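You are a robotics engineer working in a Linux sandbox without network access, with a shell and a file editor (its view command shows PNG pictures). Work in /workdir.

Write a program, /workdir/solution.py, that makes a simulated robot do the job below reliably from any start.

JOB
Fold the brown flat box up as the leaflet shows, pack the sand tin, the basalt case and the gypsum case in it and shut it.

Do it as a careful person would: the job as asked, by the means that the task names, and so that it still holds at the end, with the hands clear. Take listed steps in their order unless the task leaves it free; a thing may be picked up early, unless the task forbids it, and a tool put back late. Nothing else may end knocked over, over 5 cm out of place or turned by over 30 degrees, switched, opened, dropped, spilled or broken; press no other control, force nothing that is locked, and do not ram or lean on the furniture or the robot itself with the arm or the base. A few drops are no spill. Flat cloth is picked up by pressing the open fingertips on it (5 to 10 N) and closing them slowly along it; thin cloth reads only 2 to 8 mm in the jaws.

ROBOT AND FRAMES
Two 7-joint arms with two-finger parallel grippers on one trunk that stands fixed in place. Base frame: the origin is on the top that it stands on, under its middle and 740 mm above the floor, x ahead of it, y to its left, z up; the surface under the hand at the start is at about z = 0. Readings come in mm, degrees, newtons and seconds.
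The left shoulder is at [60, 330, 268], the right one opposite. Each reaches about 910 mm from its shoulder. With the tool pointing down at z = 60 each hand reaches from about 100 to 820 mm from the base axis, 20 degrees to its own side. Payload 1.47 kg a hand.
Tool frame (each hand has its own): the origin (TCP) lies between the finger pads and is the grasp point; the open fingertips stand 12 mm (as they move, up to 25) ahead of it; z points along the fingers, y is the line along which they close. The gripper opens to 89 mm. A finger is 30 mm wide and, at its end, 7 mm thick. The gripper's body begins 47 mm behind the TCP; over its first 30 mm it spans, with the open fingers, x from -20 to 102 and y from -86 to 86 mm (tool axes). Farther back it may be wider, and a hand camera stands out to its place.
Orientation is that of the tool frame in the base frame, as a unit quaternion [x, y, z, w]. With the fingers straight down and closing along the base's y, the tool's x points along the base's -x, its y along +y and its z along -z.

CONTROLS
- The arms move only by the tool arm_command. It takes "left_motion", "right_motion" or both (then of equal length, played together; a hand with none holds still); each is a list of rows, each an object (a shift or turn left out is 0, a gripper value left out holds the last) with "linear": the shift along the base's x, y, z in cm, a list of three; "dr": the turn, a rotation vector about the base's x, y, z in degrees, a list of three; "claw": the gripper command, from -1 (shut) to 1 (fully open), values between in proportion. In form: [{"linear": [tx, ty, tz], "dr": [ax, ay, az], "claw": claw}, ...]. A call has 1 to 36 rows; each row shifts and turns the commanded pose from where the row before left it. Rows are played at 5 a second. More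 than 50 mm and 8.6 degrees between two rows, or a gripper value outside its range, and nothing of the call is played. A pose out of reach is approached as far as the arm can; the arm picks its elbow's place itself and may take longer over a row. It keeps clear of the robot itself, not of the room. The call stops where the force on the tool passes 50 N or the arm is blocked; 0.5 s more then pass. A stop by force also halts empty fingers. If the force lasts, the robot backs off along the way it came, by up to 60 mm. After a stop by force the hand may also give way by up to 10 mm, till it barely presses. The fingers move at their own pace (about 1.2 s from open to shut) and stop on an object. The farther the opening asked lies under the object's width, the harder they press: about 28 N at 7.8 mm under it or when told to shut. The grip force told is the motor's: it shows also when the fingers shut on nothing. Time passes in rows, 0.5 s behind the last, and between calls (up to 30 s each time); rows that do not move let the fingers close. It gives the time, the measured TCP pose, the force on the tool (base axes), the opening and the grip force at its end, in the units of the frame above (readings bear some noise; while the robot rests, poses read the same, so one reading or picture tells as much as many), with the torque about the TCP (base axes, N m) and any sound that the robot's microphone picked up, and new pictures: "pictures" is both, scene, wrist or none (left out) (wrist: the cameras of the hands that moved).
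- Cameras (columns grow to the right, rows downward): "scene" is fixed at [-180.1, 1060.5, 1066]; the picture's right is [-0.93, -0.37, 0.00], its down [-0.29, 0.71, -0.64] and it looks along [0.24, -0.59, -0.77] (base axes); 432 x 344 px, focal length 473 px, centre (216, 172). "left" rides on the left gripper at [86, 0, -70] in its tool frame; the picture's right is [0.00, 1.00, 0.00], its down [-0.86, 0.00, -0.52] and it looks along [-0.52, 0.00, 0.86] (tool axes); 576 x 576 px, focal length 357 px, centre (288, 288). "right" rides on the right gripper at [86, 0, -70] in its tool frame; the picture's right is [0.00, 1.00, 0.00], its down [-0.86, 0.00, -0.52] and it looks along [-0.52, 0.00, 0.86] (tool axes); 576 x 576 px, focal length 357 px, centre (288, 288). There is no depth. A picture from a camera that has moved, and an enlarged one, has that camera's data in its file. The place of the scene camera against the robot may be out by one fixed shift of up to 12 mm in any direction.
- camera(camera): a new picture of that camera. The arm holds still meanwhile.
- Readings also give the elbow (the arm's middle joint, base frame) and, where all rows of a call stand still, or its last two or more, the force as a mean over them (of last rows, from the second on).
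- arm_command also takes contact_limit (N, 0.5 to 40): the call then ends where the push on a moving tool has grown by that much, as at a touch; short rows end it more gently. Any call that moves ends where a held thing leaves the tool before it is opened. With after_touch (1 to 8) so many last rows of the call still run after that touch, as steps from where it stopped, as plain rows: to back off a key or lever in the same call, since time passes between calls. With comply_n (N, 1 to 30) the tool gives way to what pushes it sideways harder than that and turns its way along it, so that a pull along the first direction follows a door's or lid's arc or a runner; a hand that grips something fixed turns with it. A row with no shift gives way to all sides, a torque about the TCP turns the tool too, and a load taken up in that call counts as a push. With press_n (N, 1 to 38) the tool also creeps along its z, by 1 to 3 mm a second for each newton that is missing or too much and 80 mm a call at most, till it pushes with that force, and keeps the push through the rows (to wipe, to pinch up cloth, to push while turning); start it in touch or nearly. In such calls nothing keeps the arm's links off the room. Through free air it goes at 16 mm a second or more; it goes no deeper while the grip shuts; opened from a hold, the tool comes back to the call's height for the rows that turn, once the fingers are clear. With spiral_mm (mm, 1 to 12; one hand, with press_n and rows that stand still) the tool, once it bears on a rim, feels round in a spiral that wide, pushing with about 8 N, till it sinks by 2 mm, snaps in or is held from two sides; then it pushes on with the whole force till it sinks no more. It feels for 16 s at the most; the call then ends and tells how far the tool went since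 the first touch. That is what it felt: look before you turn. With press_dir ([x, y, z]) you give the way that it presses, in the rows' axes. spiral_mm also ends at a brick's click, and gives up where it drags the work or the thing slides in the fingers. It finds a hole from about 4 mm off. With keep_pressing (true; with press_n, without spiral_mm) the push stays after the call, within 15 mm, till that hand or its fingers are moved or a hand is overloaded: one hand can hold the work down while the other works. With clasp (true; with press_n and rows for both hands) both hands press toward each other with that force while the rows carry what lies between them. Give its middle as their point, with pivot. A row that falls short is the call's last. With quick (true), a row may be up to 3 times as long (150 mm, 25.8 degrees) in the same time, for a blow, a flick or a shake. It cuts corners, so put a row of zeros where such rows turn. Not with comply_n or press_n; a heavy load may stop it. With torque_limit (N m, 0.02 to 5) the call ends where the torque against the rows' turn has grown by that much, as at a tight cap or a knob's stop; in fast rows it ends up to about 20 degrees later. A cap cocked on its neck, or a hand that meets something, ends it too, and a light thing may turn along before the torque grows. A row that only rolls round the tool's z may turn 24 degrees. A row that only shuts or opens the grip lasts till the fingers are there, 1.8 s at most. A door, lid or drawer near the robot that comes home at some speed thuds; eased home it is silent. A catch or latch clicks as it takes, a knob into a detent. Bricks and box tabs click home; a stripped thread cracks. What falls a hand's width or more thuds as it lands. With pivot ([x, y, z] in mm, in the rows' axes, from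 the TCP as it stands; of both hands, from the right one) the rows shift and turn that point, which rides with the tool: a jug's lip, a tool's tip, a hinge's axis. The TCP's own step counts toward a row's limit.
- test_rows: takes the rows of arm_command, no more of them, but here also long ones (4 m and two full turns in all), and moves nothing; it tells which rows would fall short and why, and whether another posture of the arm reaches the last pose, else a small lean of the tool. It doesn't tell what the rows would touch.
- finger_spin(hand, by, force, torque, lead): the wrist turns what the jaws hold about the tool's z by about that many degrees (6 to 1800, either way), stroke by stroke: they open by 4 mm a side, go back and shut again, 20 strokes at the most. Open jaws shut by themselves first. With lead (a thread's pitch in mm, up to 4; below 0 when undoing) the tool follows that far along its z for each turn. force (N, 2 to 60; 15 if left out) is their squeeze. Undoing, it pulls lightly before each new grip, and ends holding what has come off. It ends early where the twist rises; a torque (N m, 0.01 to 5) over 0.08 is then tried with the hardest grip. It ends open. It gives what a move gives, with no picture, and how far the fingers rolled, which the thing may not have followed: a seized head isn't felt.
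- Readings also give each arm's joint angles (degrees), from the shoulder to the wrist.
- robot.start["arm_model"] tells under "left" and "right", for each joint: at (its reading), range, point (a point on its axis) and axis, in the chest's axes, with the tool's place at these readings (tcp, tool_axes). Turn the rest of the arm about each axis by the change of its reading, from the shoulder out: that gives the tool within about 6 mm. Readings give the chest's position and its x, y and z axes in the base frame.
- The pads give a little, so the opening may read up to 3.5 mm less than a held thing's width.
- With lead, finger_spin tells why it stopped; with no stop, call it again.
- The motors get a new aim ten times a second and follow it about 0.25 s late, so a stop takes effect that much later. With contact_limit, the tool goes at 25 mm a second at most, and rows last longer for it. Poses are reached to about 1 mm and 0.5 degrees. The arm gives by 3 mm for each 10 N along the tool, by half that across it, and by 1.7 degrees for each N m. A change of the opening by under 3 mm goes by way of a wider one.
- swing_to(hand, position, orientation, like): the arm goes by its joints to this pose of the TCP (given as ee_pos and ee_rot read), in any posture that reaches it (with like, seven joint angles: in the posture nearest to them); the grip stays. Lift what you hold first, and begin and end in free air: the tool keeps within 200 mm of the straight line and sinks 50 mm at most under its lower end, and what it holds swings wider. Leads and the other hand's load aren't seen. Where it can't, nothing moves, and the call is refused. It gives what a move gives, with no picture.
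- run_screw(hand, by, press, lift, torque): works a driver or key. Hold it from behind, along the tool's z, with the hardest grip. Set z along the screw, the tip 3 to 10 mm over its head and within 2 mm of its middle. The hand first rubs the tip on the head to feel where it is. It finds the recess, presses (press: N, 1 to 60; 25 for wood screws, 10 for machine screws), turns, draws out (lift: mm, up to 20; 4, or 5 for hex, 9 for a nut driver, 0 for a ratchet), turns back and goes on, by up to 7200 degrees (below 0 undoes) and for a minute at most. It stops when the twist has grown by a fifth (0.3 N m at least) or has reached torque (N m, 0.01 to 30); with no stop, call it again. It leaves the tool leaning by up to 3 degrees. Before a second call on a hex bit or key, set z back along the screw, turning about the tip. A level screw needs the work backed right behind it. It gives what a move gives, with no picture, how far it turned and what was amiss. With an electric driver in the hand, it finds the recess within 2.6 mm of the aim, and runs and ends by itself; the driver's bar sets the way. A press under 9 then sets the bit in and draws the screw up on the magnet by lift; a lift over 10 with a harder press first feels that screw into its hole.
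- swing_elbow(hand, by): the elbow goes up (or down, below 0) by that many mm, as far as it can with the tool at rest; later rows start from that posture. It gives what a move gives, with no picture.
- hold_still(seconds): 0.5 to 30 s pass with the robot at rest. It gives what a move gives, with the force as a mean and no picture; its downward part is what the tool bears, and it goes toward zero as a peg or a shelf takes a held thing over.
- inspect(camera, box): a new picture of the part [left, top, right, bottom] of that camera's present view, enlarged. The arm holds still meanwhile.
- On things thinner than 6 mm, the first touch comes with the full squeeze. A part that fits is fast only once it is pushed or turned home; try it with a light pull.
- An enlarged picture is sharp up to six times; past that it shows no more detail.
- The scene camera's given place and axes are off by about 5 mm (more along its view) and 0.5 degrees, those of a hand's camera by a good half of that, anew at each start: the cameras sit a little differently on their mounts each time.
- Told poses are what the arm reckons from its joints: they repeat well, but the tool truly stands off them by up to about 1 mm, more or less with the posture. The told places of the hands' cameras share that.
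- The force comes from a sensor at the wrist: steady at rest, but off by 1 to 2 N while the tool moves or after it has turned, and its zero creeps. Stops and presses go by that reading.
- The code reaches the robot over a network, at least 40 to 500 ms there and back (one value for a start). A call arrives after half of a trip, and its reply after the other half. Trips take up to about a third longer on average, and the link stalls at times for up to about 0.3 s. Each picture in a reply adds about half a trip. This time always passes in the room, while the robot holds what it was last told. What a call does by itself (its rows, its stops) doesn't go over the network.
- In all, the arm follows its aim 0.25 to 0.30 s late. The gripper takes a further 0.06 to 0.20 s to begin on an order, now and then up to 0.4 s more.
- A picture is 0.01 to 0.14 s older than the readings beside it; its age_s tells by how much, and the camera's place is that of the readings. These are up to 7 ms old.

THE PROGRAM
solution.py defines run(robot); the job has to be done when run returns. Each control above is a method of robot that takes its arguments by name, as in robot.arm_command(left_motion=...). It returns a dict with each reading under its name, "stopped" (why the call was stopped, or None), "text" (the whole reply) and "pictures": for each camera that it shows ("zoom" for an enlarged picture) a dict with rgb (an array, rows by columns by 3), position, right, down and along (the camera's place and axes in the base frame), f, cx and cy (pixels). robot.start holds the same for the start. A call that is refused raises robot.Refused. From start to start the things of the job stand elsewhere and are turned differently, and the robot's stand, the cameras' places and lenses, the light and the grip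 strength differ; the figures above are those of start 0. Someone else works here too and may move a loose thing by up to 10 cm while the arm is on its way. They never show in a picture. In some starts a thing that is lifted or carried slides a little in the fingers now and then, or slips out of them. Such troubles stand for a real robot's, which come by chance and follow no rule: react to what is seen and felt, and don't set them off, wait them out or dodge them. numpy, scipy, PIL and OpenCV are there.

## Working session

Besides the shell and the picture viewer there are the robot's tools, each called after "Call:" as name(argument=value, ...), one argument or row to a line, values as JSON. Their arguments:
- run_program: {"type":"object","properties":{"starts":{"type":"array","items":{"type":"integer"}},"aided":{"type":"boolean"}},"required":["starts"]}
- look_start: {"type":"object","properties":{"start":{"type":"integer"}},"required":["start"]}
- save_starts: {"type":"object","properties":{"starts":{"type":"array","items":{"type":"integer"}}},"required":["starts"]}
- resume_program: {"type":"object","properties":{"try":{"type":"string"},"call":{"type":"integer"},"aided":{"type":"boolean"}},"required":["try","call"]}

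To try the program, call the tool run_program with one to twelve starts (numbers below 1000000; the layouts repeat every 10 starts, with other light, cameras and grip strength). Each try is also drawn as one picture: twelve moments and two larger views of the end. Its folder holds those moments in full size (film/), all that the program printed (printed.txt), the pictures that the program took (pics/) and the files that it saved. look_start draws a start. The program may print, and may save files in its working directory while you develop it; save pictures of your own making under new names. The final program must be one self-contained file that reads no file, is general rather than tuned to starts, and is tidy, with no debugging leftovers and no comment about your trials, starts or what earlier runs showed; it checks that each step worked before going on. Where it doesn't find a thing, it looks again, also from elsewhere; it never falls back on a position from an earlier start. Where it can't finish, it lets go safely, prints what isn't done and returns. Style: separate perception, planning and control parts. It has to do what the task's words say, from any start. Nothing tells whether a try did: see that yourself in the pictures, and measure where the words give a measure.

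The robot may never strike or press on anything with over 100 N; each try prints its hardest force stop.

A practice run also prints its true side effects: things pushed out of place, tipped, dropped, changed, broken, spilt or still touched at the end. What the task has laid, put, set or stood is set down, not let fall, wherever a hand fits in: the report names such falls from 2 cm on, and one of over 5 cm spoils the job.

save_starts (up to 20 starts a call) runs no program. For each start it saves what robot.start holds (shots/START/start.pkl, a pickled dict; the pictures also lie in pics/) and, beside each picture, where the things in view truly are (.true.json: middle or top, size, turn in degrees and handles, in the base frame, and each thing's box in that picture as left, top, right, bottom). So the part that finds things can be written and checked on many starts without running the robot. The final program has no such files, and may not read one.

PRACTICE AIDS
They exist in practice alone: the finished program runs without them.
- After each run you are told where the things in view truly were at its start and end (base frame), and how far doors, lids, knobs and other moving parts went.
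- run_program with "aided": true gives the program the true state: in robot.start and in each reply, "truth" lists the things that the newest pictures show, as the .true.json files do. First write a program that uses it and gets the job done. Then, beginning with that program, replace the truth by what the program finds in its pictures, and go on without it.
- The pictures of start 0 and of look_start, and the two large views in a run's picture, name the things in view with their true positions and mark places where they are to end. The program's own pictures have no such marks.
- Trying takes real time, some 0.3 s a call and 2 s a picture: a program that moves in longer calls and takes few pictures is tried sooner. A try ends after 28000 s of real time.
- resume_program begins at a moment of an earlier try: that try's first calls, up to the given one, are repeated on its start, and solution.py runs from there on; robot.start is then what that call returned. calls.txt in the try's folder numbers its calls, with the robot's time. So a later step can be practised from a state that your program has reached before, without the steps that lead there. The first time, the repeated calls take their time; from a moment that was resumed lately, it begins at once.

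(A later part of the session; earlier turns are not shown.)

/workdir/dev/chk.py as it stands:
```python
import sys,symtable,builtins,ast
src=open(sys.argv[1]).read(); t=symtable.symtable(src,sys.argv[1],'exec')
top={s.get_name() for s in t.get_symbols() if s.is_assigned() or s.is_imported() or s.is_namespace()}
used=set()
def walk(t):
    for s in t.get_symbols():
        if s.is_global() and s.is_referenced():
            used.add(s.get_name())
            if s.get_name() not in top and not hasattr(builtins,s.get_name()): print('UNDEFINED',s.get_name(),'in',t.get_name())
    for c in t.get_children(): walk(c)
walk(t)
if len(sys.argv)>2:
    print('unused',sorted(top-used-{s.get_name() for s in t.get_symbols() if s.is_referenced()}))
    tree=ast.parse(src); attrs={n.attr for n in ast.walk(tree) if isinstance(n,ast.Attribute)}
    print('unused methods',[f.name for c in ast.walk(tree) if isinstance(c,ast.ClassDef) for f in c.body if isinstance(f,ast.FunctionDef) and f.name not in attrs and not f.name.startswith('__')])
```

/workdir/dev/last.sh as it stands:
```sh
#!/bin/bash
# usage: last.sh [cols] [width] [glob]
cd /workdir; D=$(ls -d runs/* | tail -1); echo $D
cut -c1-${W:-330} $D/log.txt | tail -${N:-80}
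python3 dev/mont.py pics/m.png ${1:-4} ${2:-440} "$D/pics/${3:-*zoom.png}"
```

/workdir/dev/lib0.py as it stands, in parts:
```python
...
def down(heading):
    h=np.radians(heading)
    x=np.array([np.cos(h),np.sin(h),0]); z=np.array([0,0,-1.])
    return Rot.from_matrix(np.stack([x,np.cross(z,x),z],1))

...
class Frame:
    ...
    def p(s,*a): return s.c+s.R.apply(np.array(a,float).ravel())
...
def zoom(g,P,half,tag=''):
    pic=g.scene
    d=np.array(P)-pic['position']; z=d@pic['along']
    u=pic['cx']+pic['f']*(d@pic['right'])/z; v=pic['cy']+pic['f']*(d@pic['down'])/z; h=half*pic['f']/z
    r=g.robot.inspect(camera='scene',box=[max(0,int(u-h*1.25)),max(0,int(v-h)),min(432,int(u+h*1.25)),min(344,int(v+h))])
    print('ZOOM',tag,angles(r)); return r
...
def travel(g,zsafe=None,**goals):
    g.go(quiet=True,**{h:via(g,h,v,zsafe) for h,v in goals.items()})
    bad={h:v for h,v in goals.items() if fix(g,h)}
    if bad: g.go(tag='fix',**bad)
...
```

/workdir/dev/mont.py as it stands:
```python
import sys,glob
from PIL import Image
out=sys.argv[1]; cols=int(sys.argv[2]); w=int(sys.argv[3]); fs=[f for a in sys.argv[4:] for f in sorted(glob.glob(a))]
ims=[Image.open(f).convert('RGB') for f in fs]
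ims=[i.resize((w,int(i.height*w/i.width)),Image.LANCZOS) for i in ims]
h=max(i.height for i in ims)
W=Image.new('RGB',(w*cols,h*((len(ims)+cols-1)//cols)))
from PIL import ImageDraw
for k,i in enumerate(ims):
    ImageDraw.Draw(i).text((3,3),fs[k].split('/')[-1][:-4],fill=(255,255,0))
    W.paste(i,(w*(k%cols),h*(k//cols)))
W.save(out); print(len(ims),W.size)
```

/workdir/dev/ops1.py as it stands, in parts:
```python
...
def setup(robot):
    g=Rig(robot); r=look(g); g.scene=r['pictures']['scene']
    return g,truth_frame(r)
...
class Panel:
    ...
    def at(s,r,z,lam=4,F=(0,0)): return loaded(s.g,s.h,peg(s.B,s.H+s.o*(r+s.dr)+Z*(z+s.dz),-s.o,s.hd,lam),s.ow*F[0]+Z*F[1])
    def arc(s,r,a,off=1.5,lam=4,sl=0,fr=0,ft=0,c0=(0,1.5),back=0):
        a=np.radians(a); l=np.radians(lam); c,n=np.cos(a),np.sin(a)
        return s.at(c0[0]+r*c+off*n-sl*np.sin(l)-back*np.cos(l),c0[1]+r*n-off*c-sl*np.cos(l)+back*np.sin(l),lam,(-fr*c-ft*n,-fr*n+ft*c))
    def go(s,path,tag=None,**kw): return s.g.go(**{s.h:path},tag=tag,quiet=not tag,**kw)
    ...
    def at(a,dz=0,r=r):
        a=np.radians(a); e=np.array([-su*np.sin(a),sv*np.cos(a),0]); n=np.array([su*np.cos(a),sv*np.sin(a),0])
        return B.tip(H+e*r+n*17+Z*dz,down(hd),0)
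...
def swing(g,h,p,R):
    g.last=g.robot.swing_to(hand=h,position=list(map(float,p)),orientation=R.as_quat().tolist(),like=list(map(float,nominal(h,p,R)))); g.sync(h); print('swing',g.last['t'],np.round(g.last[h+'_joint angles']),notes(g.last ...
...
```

Call:
resume_program(
  try="046_start51",
  call=421,
  aided=true,
)

```text
start 51: the program ran to its end; ended at 933 s after 21 calls; force stops 0; side effects: none; picture: runs/047_start51/film.png
truly, at the start (base frame, mm): brown flat box middle [97.0, 167.0, 2.0], turned 4.0 degrees; sand tin middle [22.0, -116.0, 10.0], turned -17.0 degrees; brown flat box inside top [97.0, 169.0, 3.0], turned 4.0 degrees; basalt case middle [232.0, -152.0, 10.0], turned 60.0 degrees; gypsum case middle [121.0, -150.0, 10.0], turned 87.0 degrees; brown flat box right side middle [213.0, 176.0, 2.0], turned to 0.0 degrees (shut 90.0, open 0.0); brown flat box right back ear middle [204.0, 295.0, 2.0], turned to 0.0 degrees (shut 90.0, open 0.0); brown flat box right front ear middle [221.0, 53.0, 2.0], turned to -0.0 degrees (shut 90.0, open 0.0); brown flat box right lid wing middle [185.0, 414.0, 2.0], turned to 0.0 degrees (shut 90.0, open 0.0); brown flat box back wall middle [88.0, 288.0, 2.0], turned to -0.0 degrees (shut 90.0, open 0.0); brown flat box inner wall middle [110.0, -7.0, 2.0], turned to 0.0 degrees (shut 90.0, open 0.0); brown flat box front wall middle [106.0, 47.0, 2.0], turned to -0.0 degrees (shut 90.0, open 0.0); brown flat box wall top middle [108.0, 19.0, 2.0], turned to -0.0 degrees (shut 90.0, open 0.0)
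truly, at the end (base frame, mm): brown flat box middle [212.0, -139.0, 2.0], turned 0.0 degrees; sand tin middle [-100.0, -180.0, 10.0], turned 75.0 degrees; brown flat box inside top [212.0, -137.0, 3.0], turned 0.0 degrees; basalt case middle [252.0, -101.0, 13.0], turned 0.0 degrees; gypsum case middle [168.0, -101.0, 13.0], turned 0.0 degrees; brown flat box right lid wing middle [300.0, -138.0, 69.0], turned to 87.0 degrees (shut 90.0, open 0.0); brown flat box lid flap middle [212.0, -220.0, 102.0], turned to 86.8 degrees (shut 90.0, open 0.0); brown flat box left side middle [120.0, -139.0, 26.0], turned to 89.0 degrees (shut 90.0, open 0.0); brown flat box lid middle [212.0, -128.0, 85.0], turned to 66.8 degrees (shut 90.0, open 0.0); brown flat box right side middle [303.0, -139.0, 26.0], turned to 89.0 degrees (shut 90.0, open 0.0); brown flat box wall top middle [212.0, -233.0, 50.0], turned to 84.4 degrees (shut 90.0, open 0.0); brown flat box inner wall middle [212.0, -229.0, 27.0], turned to 94.7 degrees (shut 90.0, open 0.0); brown flat box front wall middle [212.0, -236.0, 26.0], turned to 89.4 degrees (shut 90.0, open 0.0); brown flat box left back ear middle [147.0, -46.0, 26.0], turned to 90.0 degrees (shut 90.0, open 0.0); brown flat box right back ear middle [276.0, -46.0, 26.0], turned to 90.0 degrees (shut 90.0, open 0.0); brown flat box back wall middle [212.0, -43.0, 26.0], turned to 90.5 degrees (shut 90.0, open 0.0)
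truly, parts that move: brown flat box right side turns from 90 (shut) to 0 (open) degrees: 0 at the start, 0 to 89 on the way, 89 at the end; brown flat box right back ear turns from 90 (shut) to 0 (open) degrees: 0 at the start, 0 to 90 on the way, 90 at the end; brown flat box right front ear turns from 90 (shut) to 0 (open) degrees: -0 at the start, -0 to 89.8 on the way, 89.6 at the end; brown flat box right lid wing turns from 90 (shut) to 0 (open) degrees: 0 at the start, 0 to 121.7 on the way, 87 at the end; brown flat box back wall turns from 90 (shut) to 0 (open) degrees: -0 at the start, -0.8 to 90.5 on the way, 90.5 at the end; brown flat box inner wall turns from 90 (shut) to 0 (open) degrees: 0 at the start, 0 to 102.6 on the way, 94.7 at the end; brown flat box front wall turns from 90 (shut) to 0 (open) degrees: -0 at the start, -0 to 90.3 on the way, 89.4 at the end; brown flat box wall top turns from 90 (shut) to 0 (open) degrees: -0 at the start, -0 to 85.8 on the way, 84.4 at the end
```

```bash
cd /workdir && bash dev/last.sh 4 380; tail -1 runs/047*/calls.txt
```

```text
runs/047_start51
LOOK  BW=41.2 IW=94.7 L=15.7 LBE=88.8 LF=86.8 LLW=62.7 RBE=89.9 RFE=89.6 RLW=65.5 RS=89.0 WT=84.4 box=([212,-141,2.0],0,0)
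swing 886.9 [ 71. -32.   2. 130.   1.  83.  42.] []
swing 890.5 [ 85. -40.   1. 134.   0.  86. -94.] []
swing 893.1 [ 50.   1.   3. 100.  -0.  80.  53.] []
[901] clasp l p=[107.9,53.0,183.5] e=[-1.0,-0.3,-0.3] F=[-4.4,0.6,0.2] g=0.0
[901] clasp r p=[313.9,54.5,184.5] e=[1.1,0.5,2.1] F=[5.9,1.9,-1.0] g=0.0
ZOOM clasp BW=39.9 LLW=93.0 LS=89.0 RLW=96.9 box=([211,-141,2.0],0,0)
ZOOM 115 BW=82.0 L=31.2 LLW=95.0 box=([210,-144,2.0],0,0)
[911] go l p=[108.9,-153.7,169.1] e=[-2.1,-0.6,-0.0] F=[-4.9,-0.1,0.7] g=0.0
[911] go r p=[314.3,-152.2,169.0] e=[0.2,1.3,1.7] F=[4.0,1.9,0.1] g=0.0
ZOOM 130 L=37.9 RLW=94.3 box=([211,-143,2.0],0,0)
[914] go l p=[109.2,-175.1,138.7] e=[-2.3,-0.8,-0.3] F=[-5.1,1.3,0.9] g=0.0
[914] go r p=[314.4,-173.6,138.6] e=[0.4,1.4,1.6] F=[5.2,0.4,-1.2] g=0.0
ZOOM 145 FW=89.4 L=50.3 LLW=93.7 box=([212,-141,2.0],0,0)
[918] go l p=[109.7,-189.2,96.5] e=[-2.0,-0.8,-0.7] F=[-3.9,1.1,1.2] g=0.0
[918] go r p=[313.8,-187.6,96.7] e=[-0.0,1.8,1.7] F=[4.2,1.9,-1.5] g=0.0
ZOOM 163 L=66.7 box=([211,-139,2.0],0,0)
ZOOM off LLW=87.0 RLW=87.0 box=([212,-139,2.0],0,0)
   NOTE ['left hand out of reach, approached as far as the arm can: row 5 (row 5: the arm would meet the other arm; short by 9.0 mm and 0.0 degrees)']
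ZOOM off LBE=90.0 box=([212,-139,2.0],0,0)
8 (1520, 604)
442 933.0 s inspect
```

View /workdir/pics/m.png

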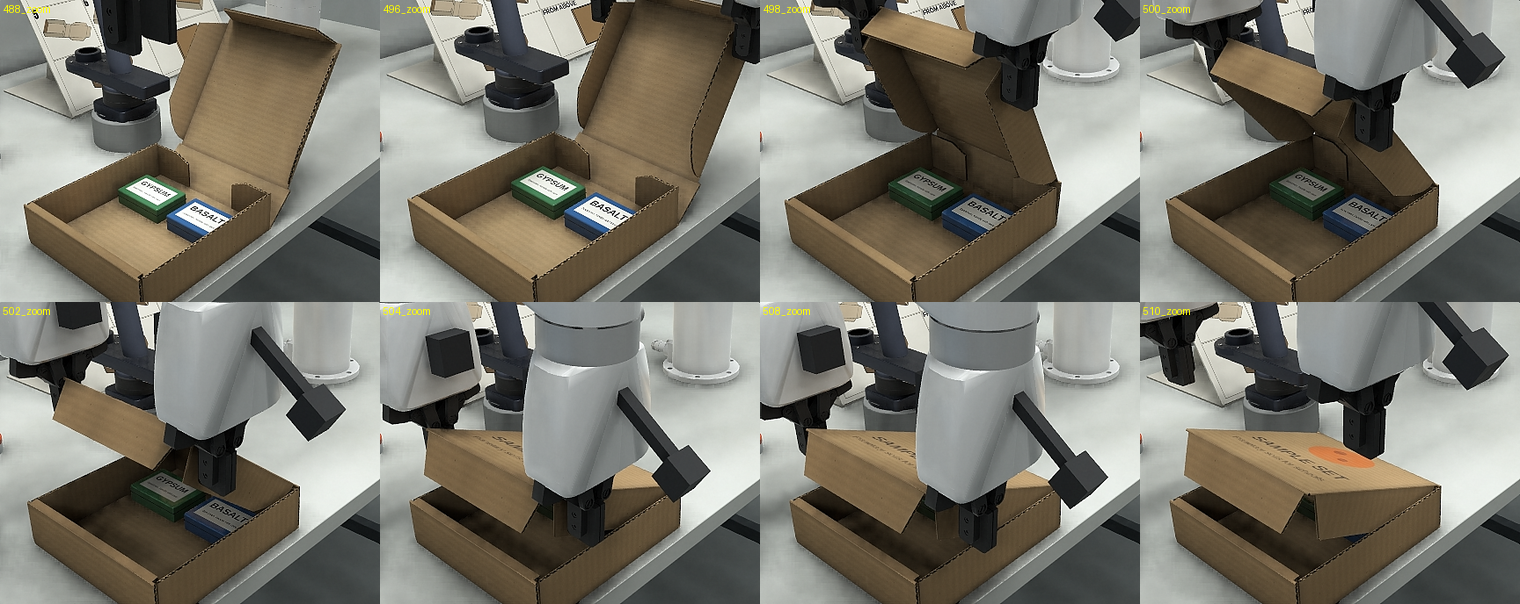

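```bash
cd /workdir && cp dev/e11.py dev/e13_clasp.py; cat > dev/e11.py <<'E'
def run(robot):
    g,B=setup(robot)
    shot=lambda t:zoom(g,B.p(0,0,50),130,t)
    P=Panel(g,'left',B,(0,96.5),(0,1),233,90)
    A=lambda a,r=115,f=2.5:P.arc(r,a,lam=0,c0=(0,50),ft=f)
    Q=Panel(g,'right',B,(50,0),(0,-1),0,-90)
    travel(g,150,right=Q.at(130,140,12))
    travel(g,190,left=((140,-60,190),None)); swing(g,'left',(210,-120,240),down(90))
    travel(g,0,left=A(150)); P.go([A(160)],step=5)
    travel(g,0,right=Q.at(120,70,12)); Q.go([Q.at(102,60,12)],step=5); shot('guide')
    P.go([A(165)],step=5); Q.go([Q.at(85,60,12)],'push',step=3); shot('push')
    P.go([A(170,f=3)],'in',step=3); shot('in')
    Q.go([Q.at(130,70,12),(B.p(100,-250,150),down(-45))],step=20)
    for aa in ((174,),(177,),(180,),(181,)):
        P.go([A(a,f=4) for a in aa],'roll',step=3); shot(aa[-1])
    robot.hold_still(seconds=15)
    P.go([A(175),A(160),A(140)],'off',step=5); shot('off')
    for k in range(3): robot.hold_still(seconds=30); shot('later')
E
cat dev/lib0.py dev/ops1.py dev/e11.py > solution.py; python3 dev/chk.py solution.py
```

```text
(no output)
```

Call:
resume_program(
  try="047_start51",
  call=442,
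  aided=true,
)

```text
start 51: the program crashed; ended at 938 s after 2 calls; force stops 0; side effects: none; picture: runs/048_start51/film.png
truly, at the start (base frame, mm): brown flat box middle [97.0, 167.0, 2.0], turned 4.0 degrees; sand tin middle [22.0, -116.0, 10.0], turned -17.0 degrees; brown flat box inside top [97.0, 169.0, 3.0], turned 4.0 degrees; basalt case middle [232.0, -152.0, 10.0], turned 60.0 degrees; gypsum case middle [121.0, -150.0, 10.0], turned 87.0 degrees; brown flat box right side middle [213.0, 176.0, 2.0], turned to 0.0 degrees (shut 90.0, open 0.0); brown flat box right back ear middle [204.0, 295.0, 2.0], turned to 0.0 degrees (shut 90.0, open 0.0); brown flat box right front ear middle [221.0, 53.0, 2.0], turned to -0.0 degrees (shut 90.0, open 0.0); brown flat box right lid wing middle [185.0, 414.0, 2.0], turned to 0.0 degrees (shut 90.0, open 0.0); brown flat box back wall middle [88.0, 288.0, 2.0], turned to -0.0 degrees (shut 90.0, open 0.0); brown flat box inner wall middle [110.0, -7.0, 2.0], turned to 0.0 degrees (shut 90.0, open 0.0); brown flat box front wall middle [106.0, 47.0, 2.0], turned to -0.0 degrees (shut 90.0, open 0.0); brown flat box wall top middle [108.0, 19.0, 2.0], turned to -0.0 degrees (shut 90.0, open 0.0)
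truly, at the end (base frame, mm): brown flat box middle [212.0, -139.0, 2.0], turned 0.0 degrees; sand tin middle [-100.0, -180.0, 10.0], turned 75.0 degrees; brown flat box inside top [212.0, -137.0, 3.0], turned 0.0 degrees; basalt case middle [252.0, -101.0, 13.0], turned 0.0 degrees; gypsum case middle [168.0, -101.0, 13.0], turned 0.0 degrees; brown flat box lid flap middle [212.0, -220.0, 102.0], turned to 86.8 degrees (shut 90.0, open 0.0); brown flat box left lid wing middle [124.0, -138.0, 69.0], turned to 87.0 degrees (shut 90.0, open 0.0); brown flat box wall top middle [212.0, -233.0, 50.0], turned to 84.4 degrees (shut 90.0, open 0.0); brown flat box right front ear middle [274.0, -233.0, 26.0], turned to 89.6 degrees (shut 90.0, open 0.0); brown flat box front wall middle [212.0, -236.0, 26.0], turned to 89.4 degrees (shut 90.0, open 0.0); brown flat box inner wall middle [212.0, -229.0, 27.0], turned to 94.7 degrees (shut 90.0, open 0.0); brown flat box left side middle [120.0, -139.0, 26.0], turned to 89.0 degrees (shut 90.0, open 0.0); brown flat box lid middle [212.0, -128.0, 85.0], turned to 66.8 degrees (shut 90.0, open 0.0); brown flat box left front ear middle [149.0, -233.0, 26.0], turned to 89.6 degrees (shut 90.0, open 0.0); brown flat box right lid wing middle [300.0, -138.0, 69.0], turned to 87.0 degrees (shut 90.0, open 0.0); brown flat box right side middle [303.0, -139.0, 26.0], turned to 89.0 degrees (shut 90.0, open 0.0)
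truly, parts that move: brown flat box right side turns from 90 (shut) to 0 (open) degrees: 0 at the start, 0 to 89 on the way, 89 at the end; brown flat box right back ear turns from 90 (shut) to 0 (open) degrees: 0 at the start, 0 to 89.9 on the way, 89.8 at the end; brown flat box right front ear turns from 90 (shut) to 0 (open) degrees: -0 at the start, -0 to 89.6 on the way, 89.6 at the end; brown flat box right lid wing turns from 90 (shut) to 0 (open) degrees: 0 at the start, 0 to 96.9 on the way, 87 at the end; brown flat box back wall turns from 90 (shut) to 0 (open) degrees: -0 at the start, -0 to 82 on the way, 82 at the end; brown flat box inner wall turns from 90 (shut) to 0 (open) degrees: 0 at the start, 0 to 94.7 on the way, 94.7 at the end; brown flat box front wall turns from 90 (shut) to 0 (open) degrees: -0 at the start, -0 to 89.4 on the way, 89.4 at the end; brown flat box wall top turns from 90 (shut) to 0 (open) degrees: -0 at the start, -0 to 84.4 on the way, 84.4 at the end
Traceback (most recent call last):
  File "solution.py", line 250, in run
    travel(g,190,left=((140,-60,190),None)); swing(g,'left',(210,-120,240),down(90))
    ~~~~~~^^^^^^^^^^^^^^^^^^^^^^^^^^^^^^^^^
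  File "solution.py", line 123, in travel
    g.go(quiet=True,**{h:via(g,h,v,zsafe) for h,v in goals.items()})
                         ~~~^^^^^^^^^^^^^
  File "solution.py", line 109, in via
    t0,h0=split(R0); t1,h1=split(R1)
                           ~~~~~^^^^
  File "solution.py", line 102, in split
    z=R.apply([0,0,1]); ax=np.cross([0,0,-1],z); n=np.linalg.norm(ax)
      ^^^^^^^
AttributeError: 'NoneType' object has no attribute 'apply'
```

```bash
cd /workdir && bash dev/last.sh 4 380
```

```text
runs/048_start51
LOOK  FW=89.4 IW=94.7 L=66.8 LF=86.8 LFE=89.6 LLW=87.0 LS=89.0 RFE=89.6 RLW=87.0 RS=89.0 WT=84.4 box=([212,-139,2.0],0,0)
1 (1520, 302)
```

View /workdir/pics/m.png

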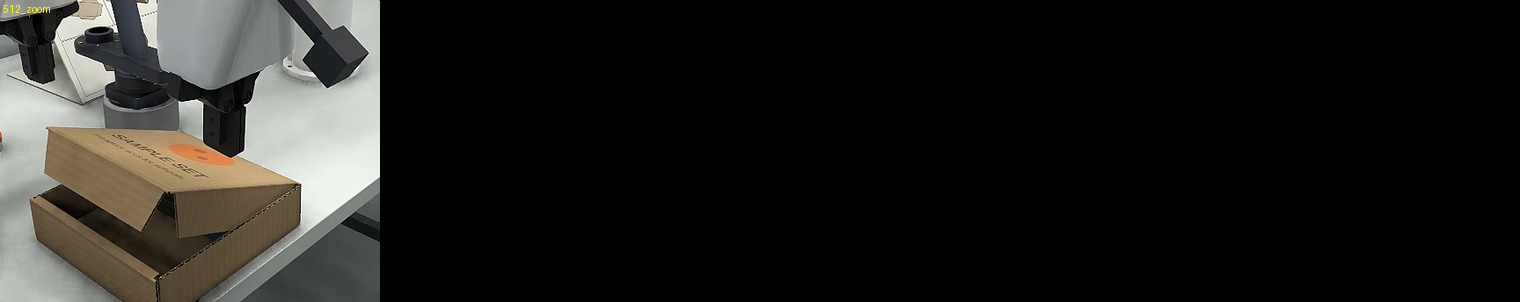

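```bash
cd /workdir && ls && ls dev runs | head -120 && cat dev/lib0.py
```

```text
dev
dump.py
pics
runs
shots
solution.py
start0
util.py
dev:
chk.py
e1.py
e10.py
e11.py
e12.py
e13_clasp.py
e2.py
e3.py
e4.py
e5.py
e6.py
e7.py
e8.py
e9.py
fitc.py
last.sh
lib0.py
mont.py
ops0.py
ops1.py
orth.py

runs:
002_start2
003_start3
004_start1
006_start51
007_start51
008_start51
009_start51
010_start51
011_start51
012_start51
013_start51
014_start51
015_start51
016_start51
017_start51
018_start51
019_start51
020_start51
021_start51
022_start51
023_start51
024_start51
025_start51
026_start51
027_start51
028_start51
029_start51
030_start51
031_start51
032_start51
033_start51
034_start51
035_start51
036_start51
037_start51
038_start51
039_start51
040_start51
041_start51
042_start51
043_start51
044_start51
045_start51
046_start51
047_start51
048_start51
import time
import numpy as np
from scipy.spatial.transform import Rotation as Rot

_log=open('log.txt','a')
def print(*a):
    _log.write(' '.join(map(str,a))+'\n'); _log.flush()
def down(heading):
    h=np.radians(heading)
    x=np.array([np.cos(h),np.sin(h),0]); z=np.array([0,0,-1.])
    return Rot.from_matrix(np.stack([x,np.cross(z,x),z],1))

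def notes(r):
    return [l for l in r['text'].split('\n') if not l.startswith(('t:','left_','right_','chest ','stops so far','left joints allow','right joints allow'))]
class Rig:
    def __init__(s,robot):
        s.robot=robot; s.last=robot.start
        if 'left_ee_pos' not in s.last: s.last=robot.hold_still(seconds=0.5)
        s.cmd={}
        for h in ('left','right'): s.sync(h)
    def pose(s,h): return np.array(s.last[h+'_ee_pos'],float),Rot.from_quat(s.last[h+'_ee_rot'])
    def sync(s,h): s.cmd[h]=s.pose(h)
    def show(s,h,tag=''):
        r=s.last
        if getattr(s,'brief',1):
            print(f"[{r['t']:.0f}] {tag} {h[0]} p={r[h+'_ee_pos']} e={np.round(r[h+'_ee_pos']-s.cmd[h][0],1).tolist()} F={r[h+'_force']} g={r[h+'_finger_gap']}".replace(', ',',')); return
        print(f"[{r['t']:.1f}] {tag} {h} p={r[h+'_ee_pos']} cmd={np.round(s.cmd[h][0],1).tolist()} dR={np.degrees((s.pose(h)[1]*s.cmd[h][1].inv()).magnitude()):.1f} F={r[h+'_force']} M={r[h+'_moment']} gap={r[h+'_finger_gap']} q={np.round(r[h+'_joint angles']).astype(int).tolist()}")
    def go(s,step=40,turn=8,pad=0,quiet=False,tag='',left=None,right=None,**kw):
        """left/right: list of (pos,rot,claw)"""
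        paths={h:(p if isinstance(p,list) else [p]) for h,p in (('left',left),('right',right)) if p is not None}
        rows={h:[] for h in paths}; cur={h:s.cmd[h] for h in paths}
        for k in range(max(map(len,paths.values()))):
            seg={}
            for h,p in paths.items():
                w=p[min(k,len(p)-1)]
                P=cur[h][0] if w[0] is None else np.array(w[0],float); R=cur[h][1] if w[1] is None else w[1]
                seg[h]=(P-cur[h][0],(R*cur[h][1].inv()).as_rotvec(degrees=True),w[2] if len(w)>2 else None); cur[h]=(P,R)
            n=max(1,int(np.ceil(max(max(np.linalg.norm(d)/step,np.linalg.norm(r)/turn) for d,r,_ in seg.values())-1e-6)))
            for h,(d,r,c) in seg.items():
                row={'linear':(d/n/10).tolist(),'dr':(r/n).tolist()}
                if c is not None: row['claw']=float(c)
                rows[h]+=[row]*n
        for h in rows: rows[h]+=[{'linear':[0,0,0]}]*pad
        N=len(next(iter(rows.values())))
        for i in range(0,N,36):
            k=dict(kw)
            if i+36<N: k.pop('pictures',None)
            s.last=s.robot.arm_command(**{h+'_motion':rows[h][i:i+36] for h in rows},**k)
            s.notes=notes(s.last)
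            if s.notes and 'as much as was asked' not in s.notes[0]: print('   NOTE',s.notes)
            if s.last['stopped']: break
        for h in rows:
            s.cmd[h]=cur[h]
            if not quiet: s.show(h,tag)
            if s.last['stopped'] or 'press_n' in kw: s.sync(h)
        return s.last
SEEN={}
def angles(r):
    out={}
    for t in r.get('truth') or []:
        if 'now' in t:
            if abs(t['now']-SEEN.get(t['name'],0))>1.2: SEEN[t['name']]=t['now']; out[''.join(w[0] for w in t['name'][15:].split()).upper()]=t['now']
        elif t['name']=='brown flat box': out['box']=(t['centre'],t['yaw'],t['tilt'])
    return ' '.join(f'{k}={v}' for k,v in sorted(out.items())).replace('.0,',',').replace(', ',',')
def ext(gap): return float(np.interp(gap,[0,11,22,33,44,56,67,78,89],[24.4,25.1,25.2,24.8,23.7,21.8,19.3,16,12]))
def claw(gap): return gap/44.5-1
class Frame:
    def __init__(s,c,yaw): s.c=np.array([c[0],c[1],0.]); s.yaw=yaw; s.R=Rot.from_euler('z',yaw,degrees=True)
    def p(s,*a): return s.c+s.R.apply(np.array(a,float).ravel())
    def inv(s,P): return s.R.inv().apply(np.array(P)-s.c)
    def tip(s,pt,R,gap,side=0,dx=0):
        """pose that puts the inner tip edge of the finger on tool side (+1/-1 y; 0 = middle) at pt"""
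        Rw=s.R*R
        return (s.p(pt)-Rw.apply([dx,side*gap/2,ext(gap)]),Rw,claw(gap))
def lean(R,toward,deg):
    """lean the hand's top toward the horizontal direction"""
    t=np.array([toward[0],toward[1],0.]); t/=np.linalg.norm(t)
    return Rot.from_rotvec(np.cross([0,0,1],t)*deg,degrees=True)*R
PIV={'left side':(-91.5,0),'right side':(91.5,0),'front wall':(0,-96.4),'back wall':(0,96.4)}
def truth_frame(r):
    T={t['name']:t for t in r['truth']}
    b=T['brown flat box']
    ys=[b['yaw']]; 
    for n,off in (('left side',90),('right side',-90),('front wall',180),('back wall',0)):
        t=T.get('brown flat box '+n)
        if t:
            a=np.degrees(np.arctan2(t['axis'][1],t['axis'][0]))-off
            ys.append(b['yaw']+(a-b['yaw']+180)%360-180)
    return Frame(b['centre'],np.mean(ys))
def look(g,tag=''):
    r=g.robot.camera(camera='scene'); print('LOOK',tag,angles(r)); return r
def zoom(g,P,half,tag=''):
    pic=g.scene
    d=np.array(P)-pic['position']; z=d@pic['along']
    u=pic['cx']+pic['f']*(d@pic['right'])/z; v=pic['cy']+pic['f']*(d@pic['down'])/z; h=half*pic['f']/z
    r=g.robot.inspect(camera='scene',box=[max(0,int(u-h*1.25)),max(0,int(v-h)),min(432,int(u+h*1.25)),min(344,int(v+h))])
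    print('ZOOM',tag,angles(r)); return r
SH={'left':np.array([60,330.]),'right':np.array([60,-330.])}
def wrap(a): return (a+180)%360-180
def split(R):
    """R = tilt * down(heading)"""
    z=R.apply([0,0,1]); ax=np.cross([0,0,-1],z); n=np.linalg.norm(ax)
    tv=ax/n*np.arctan2(n,-z[2]) if n>1e-9 else np.zeros(3)
    x=Rot.from_rotvec(-tv).apply(R.apply([1,0,0]))
    return tv,np.degrees(np.arctan2(x[1],x[0]))
def azim(h,p): return np.degrees(np.arctan2(p[1]-SH[h][1],p[0]-SH[h][0]))
def via(g,h,goal,zsafe=None,start=None):
    p0,R0=start or g.cmd[h]; p1,R1=np.array(goal[0],float),goal[1]; c=goal[2] if len(goal)>2 else None
    t0,h0=split(R0); t1,h1=split(R1)
    a0,a1=azim(h,p0),azim(h,p1)
    h0=a0+wrap(h0-a0); h1=a1+wrap(h1-a1)
    q0=p0.copy(); q1=p1.copy(); out=[]
    if zsafe is not None:
        q0[2]=max(p0[2],zsafe); q1[2]=max(p1[2],zsafe)
    out.append((q0,R0))
    for s in (.25,.5,.75,1):
        out.append((q0+(q1-q0)*s,Rot.from_rotvec(t0+(t1-t0)*s)*down(h0+(h1-h0)*s),c))
    out.append((p1,R1,c))
    return out
def fix(g,h):
    if np.linalg.norm(g.pose(h)[0]-g.cmd[h][0])>2.0: g.sync(h); return True
def travel(g,zsafe=None,**goals):
    g.go(quiet=True,**{h:via(g,h,v,zsafe) for h,v in goals.items()})
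    bad={h:v for h,v in goals.items() if fix(g,h)}
    if bad: g.go(tag='fix',**bad)
def hold(g,h,pose,n=25):
    travel(g,110,**{h:(pose[0]+[0,0,3],pose[1],pose[2])})
    g.go(**{h:(None,None)},press_n=n,pad=8,keep_pressing=True,tag='hold')
def rise(g,h,dz=30):
    g.go(**{h:(g.cmd[h][0]+[0,0,dz],None)},quiet=True); g.sync(h)
def drag(g,h,B,B2,pt,hd,n=20):
    hold(g,h,B.tip([pt[0],pt[1],3],down(hd),89),n)
    g.go(**{h:B2.tip([pt[0],pt[1],3],down(hd),89)},step=8,turn=2,pad=1,press_n=n,tag='drag')
    rise(g,h)
```

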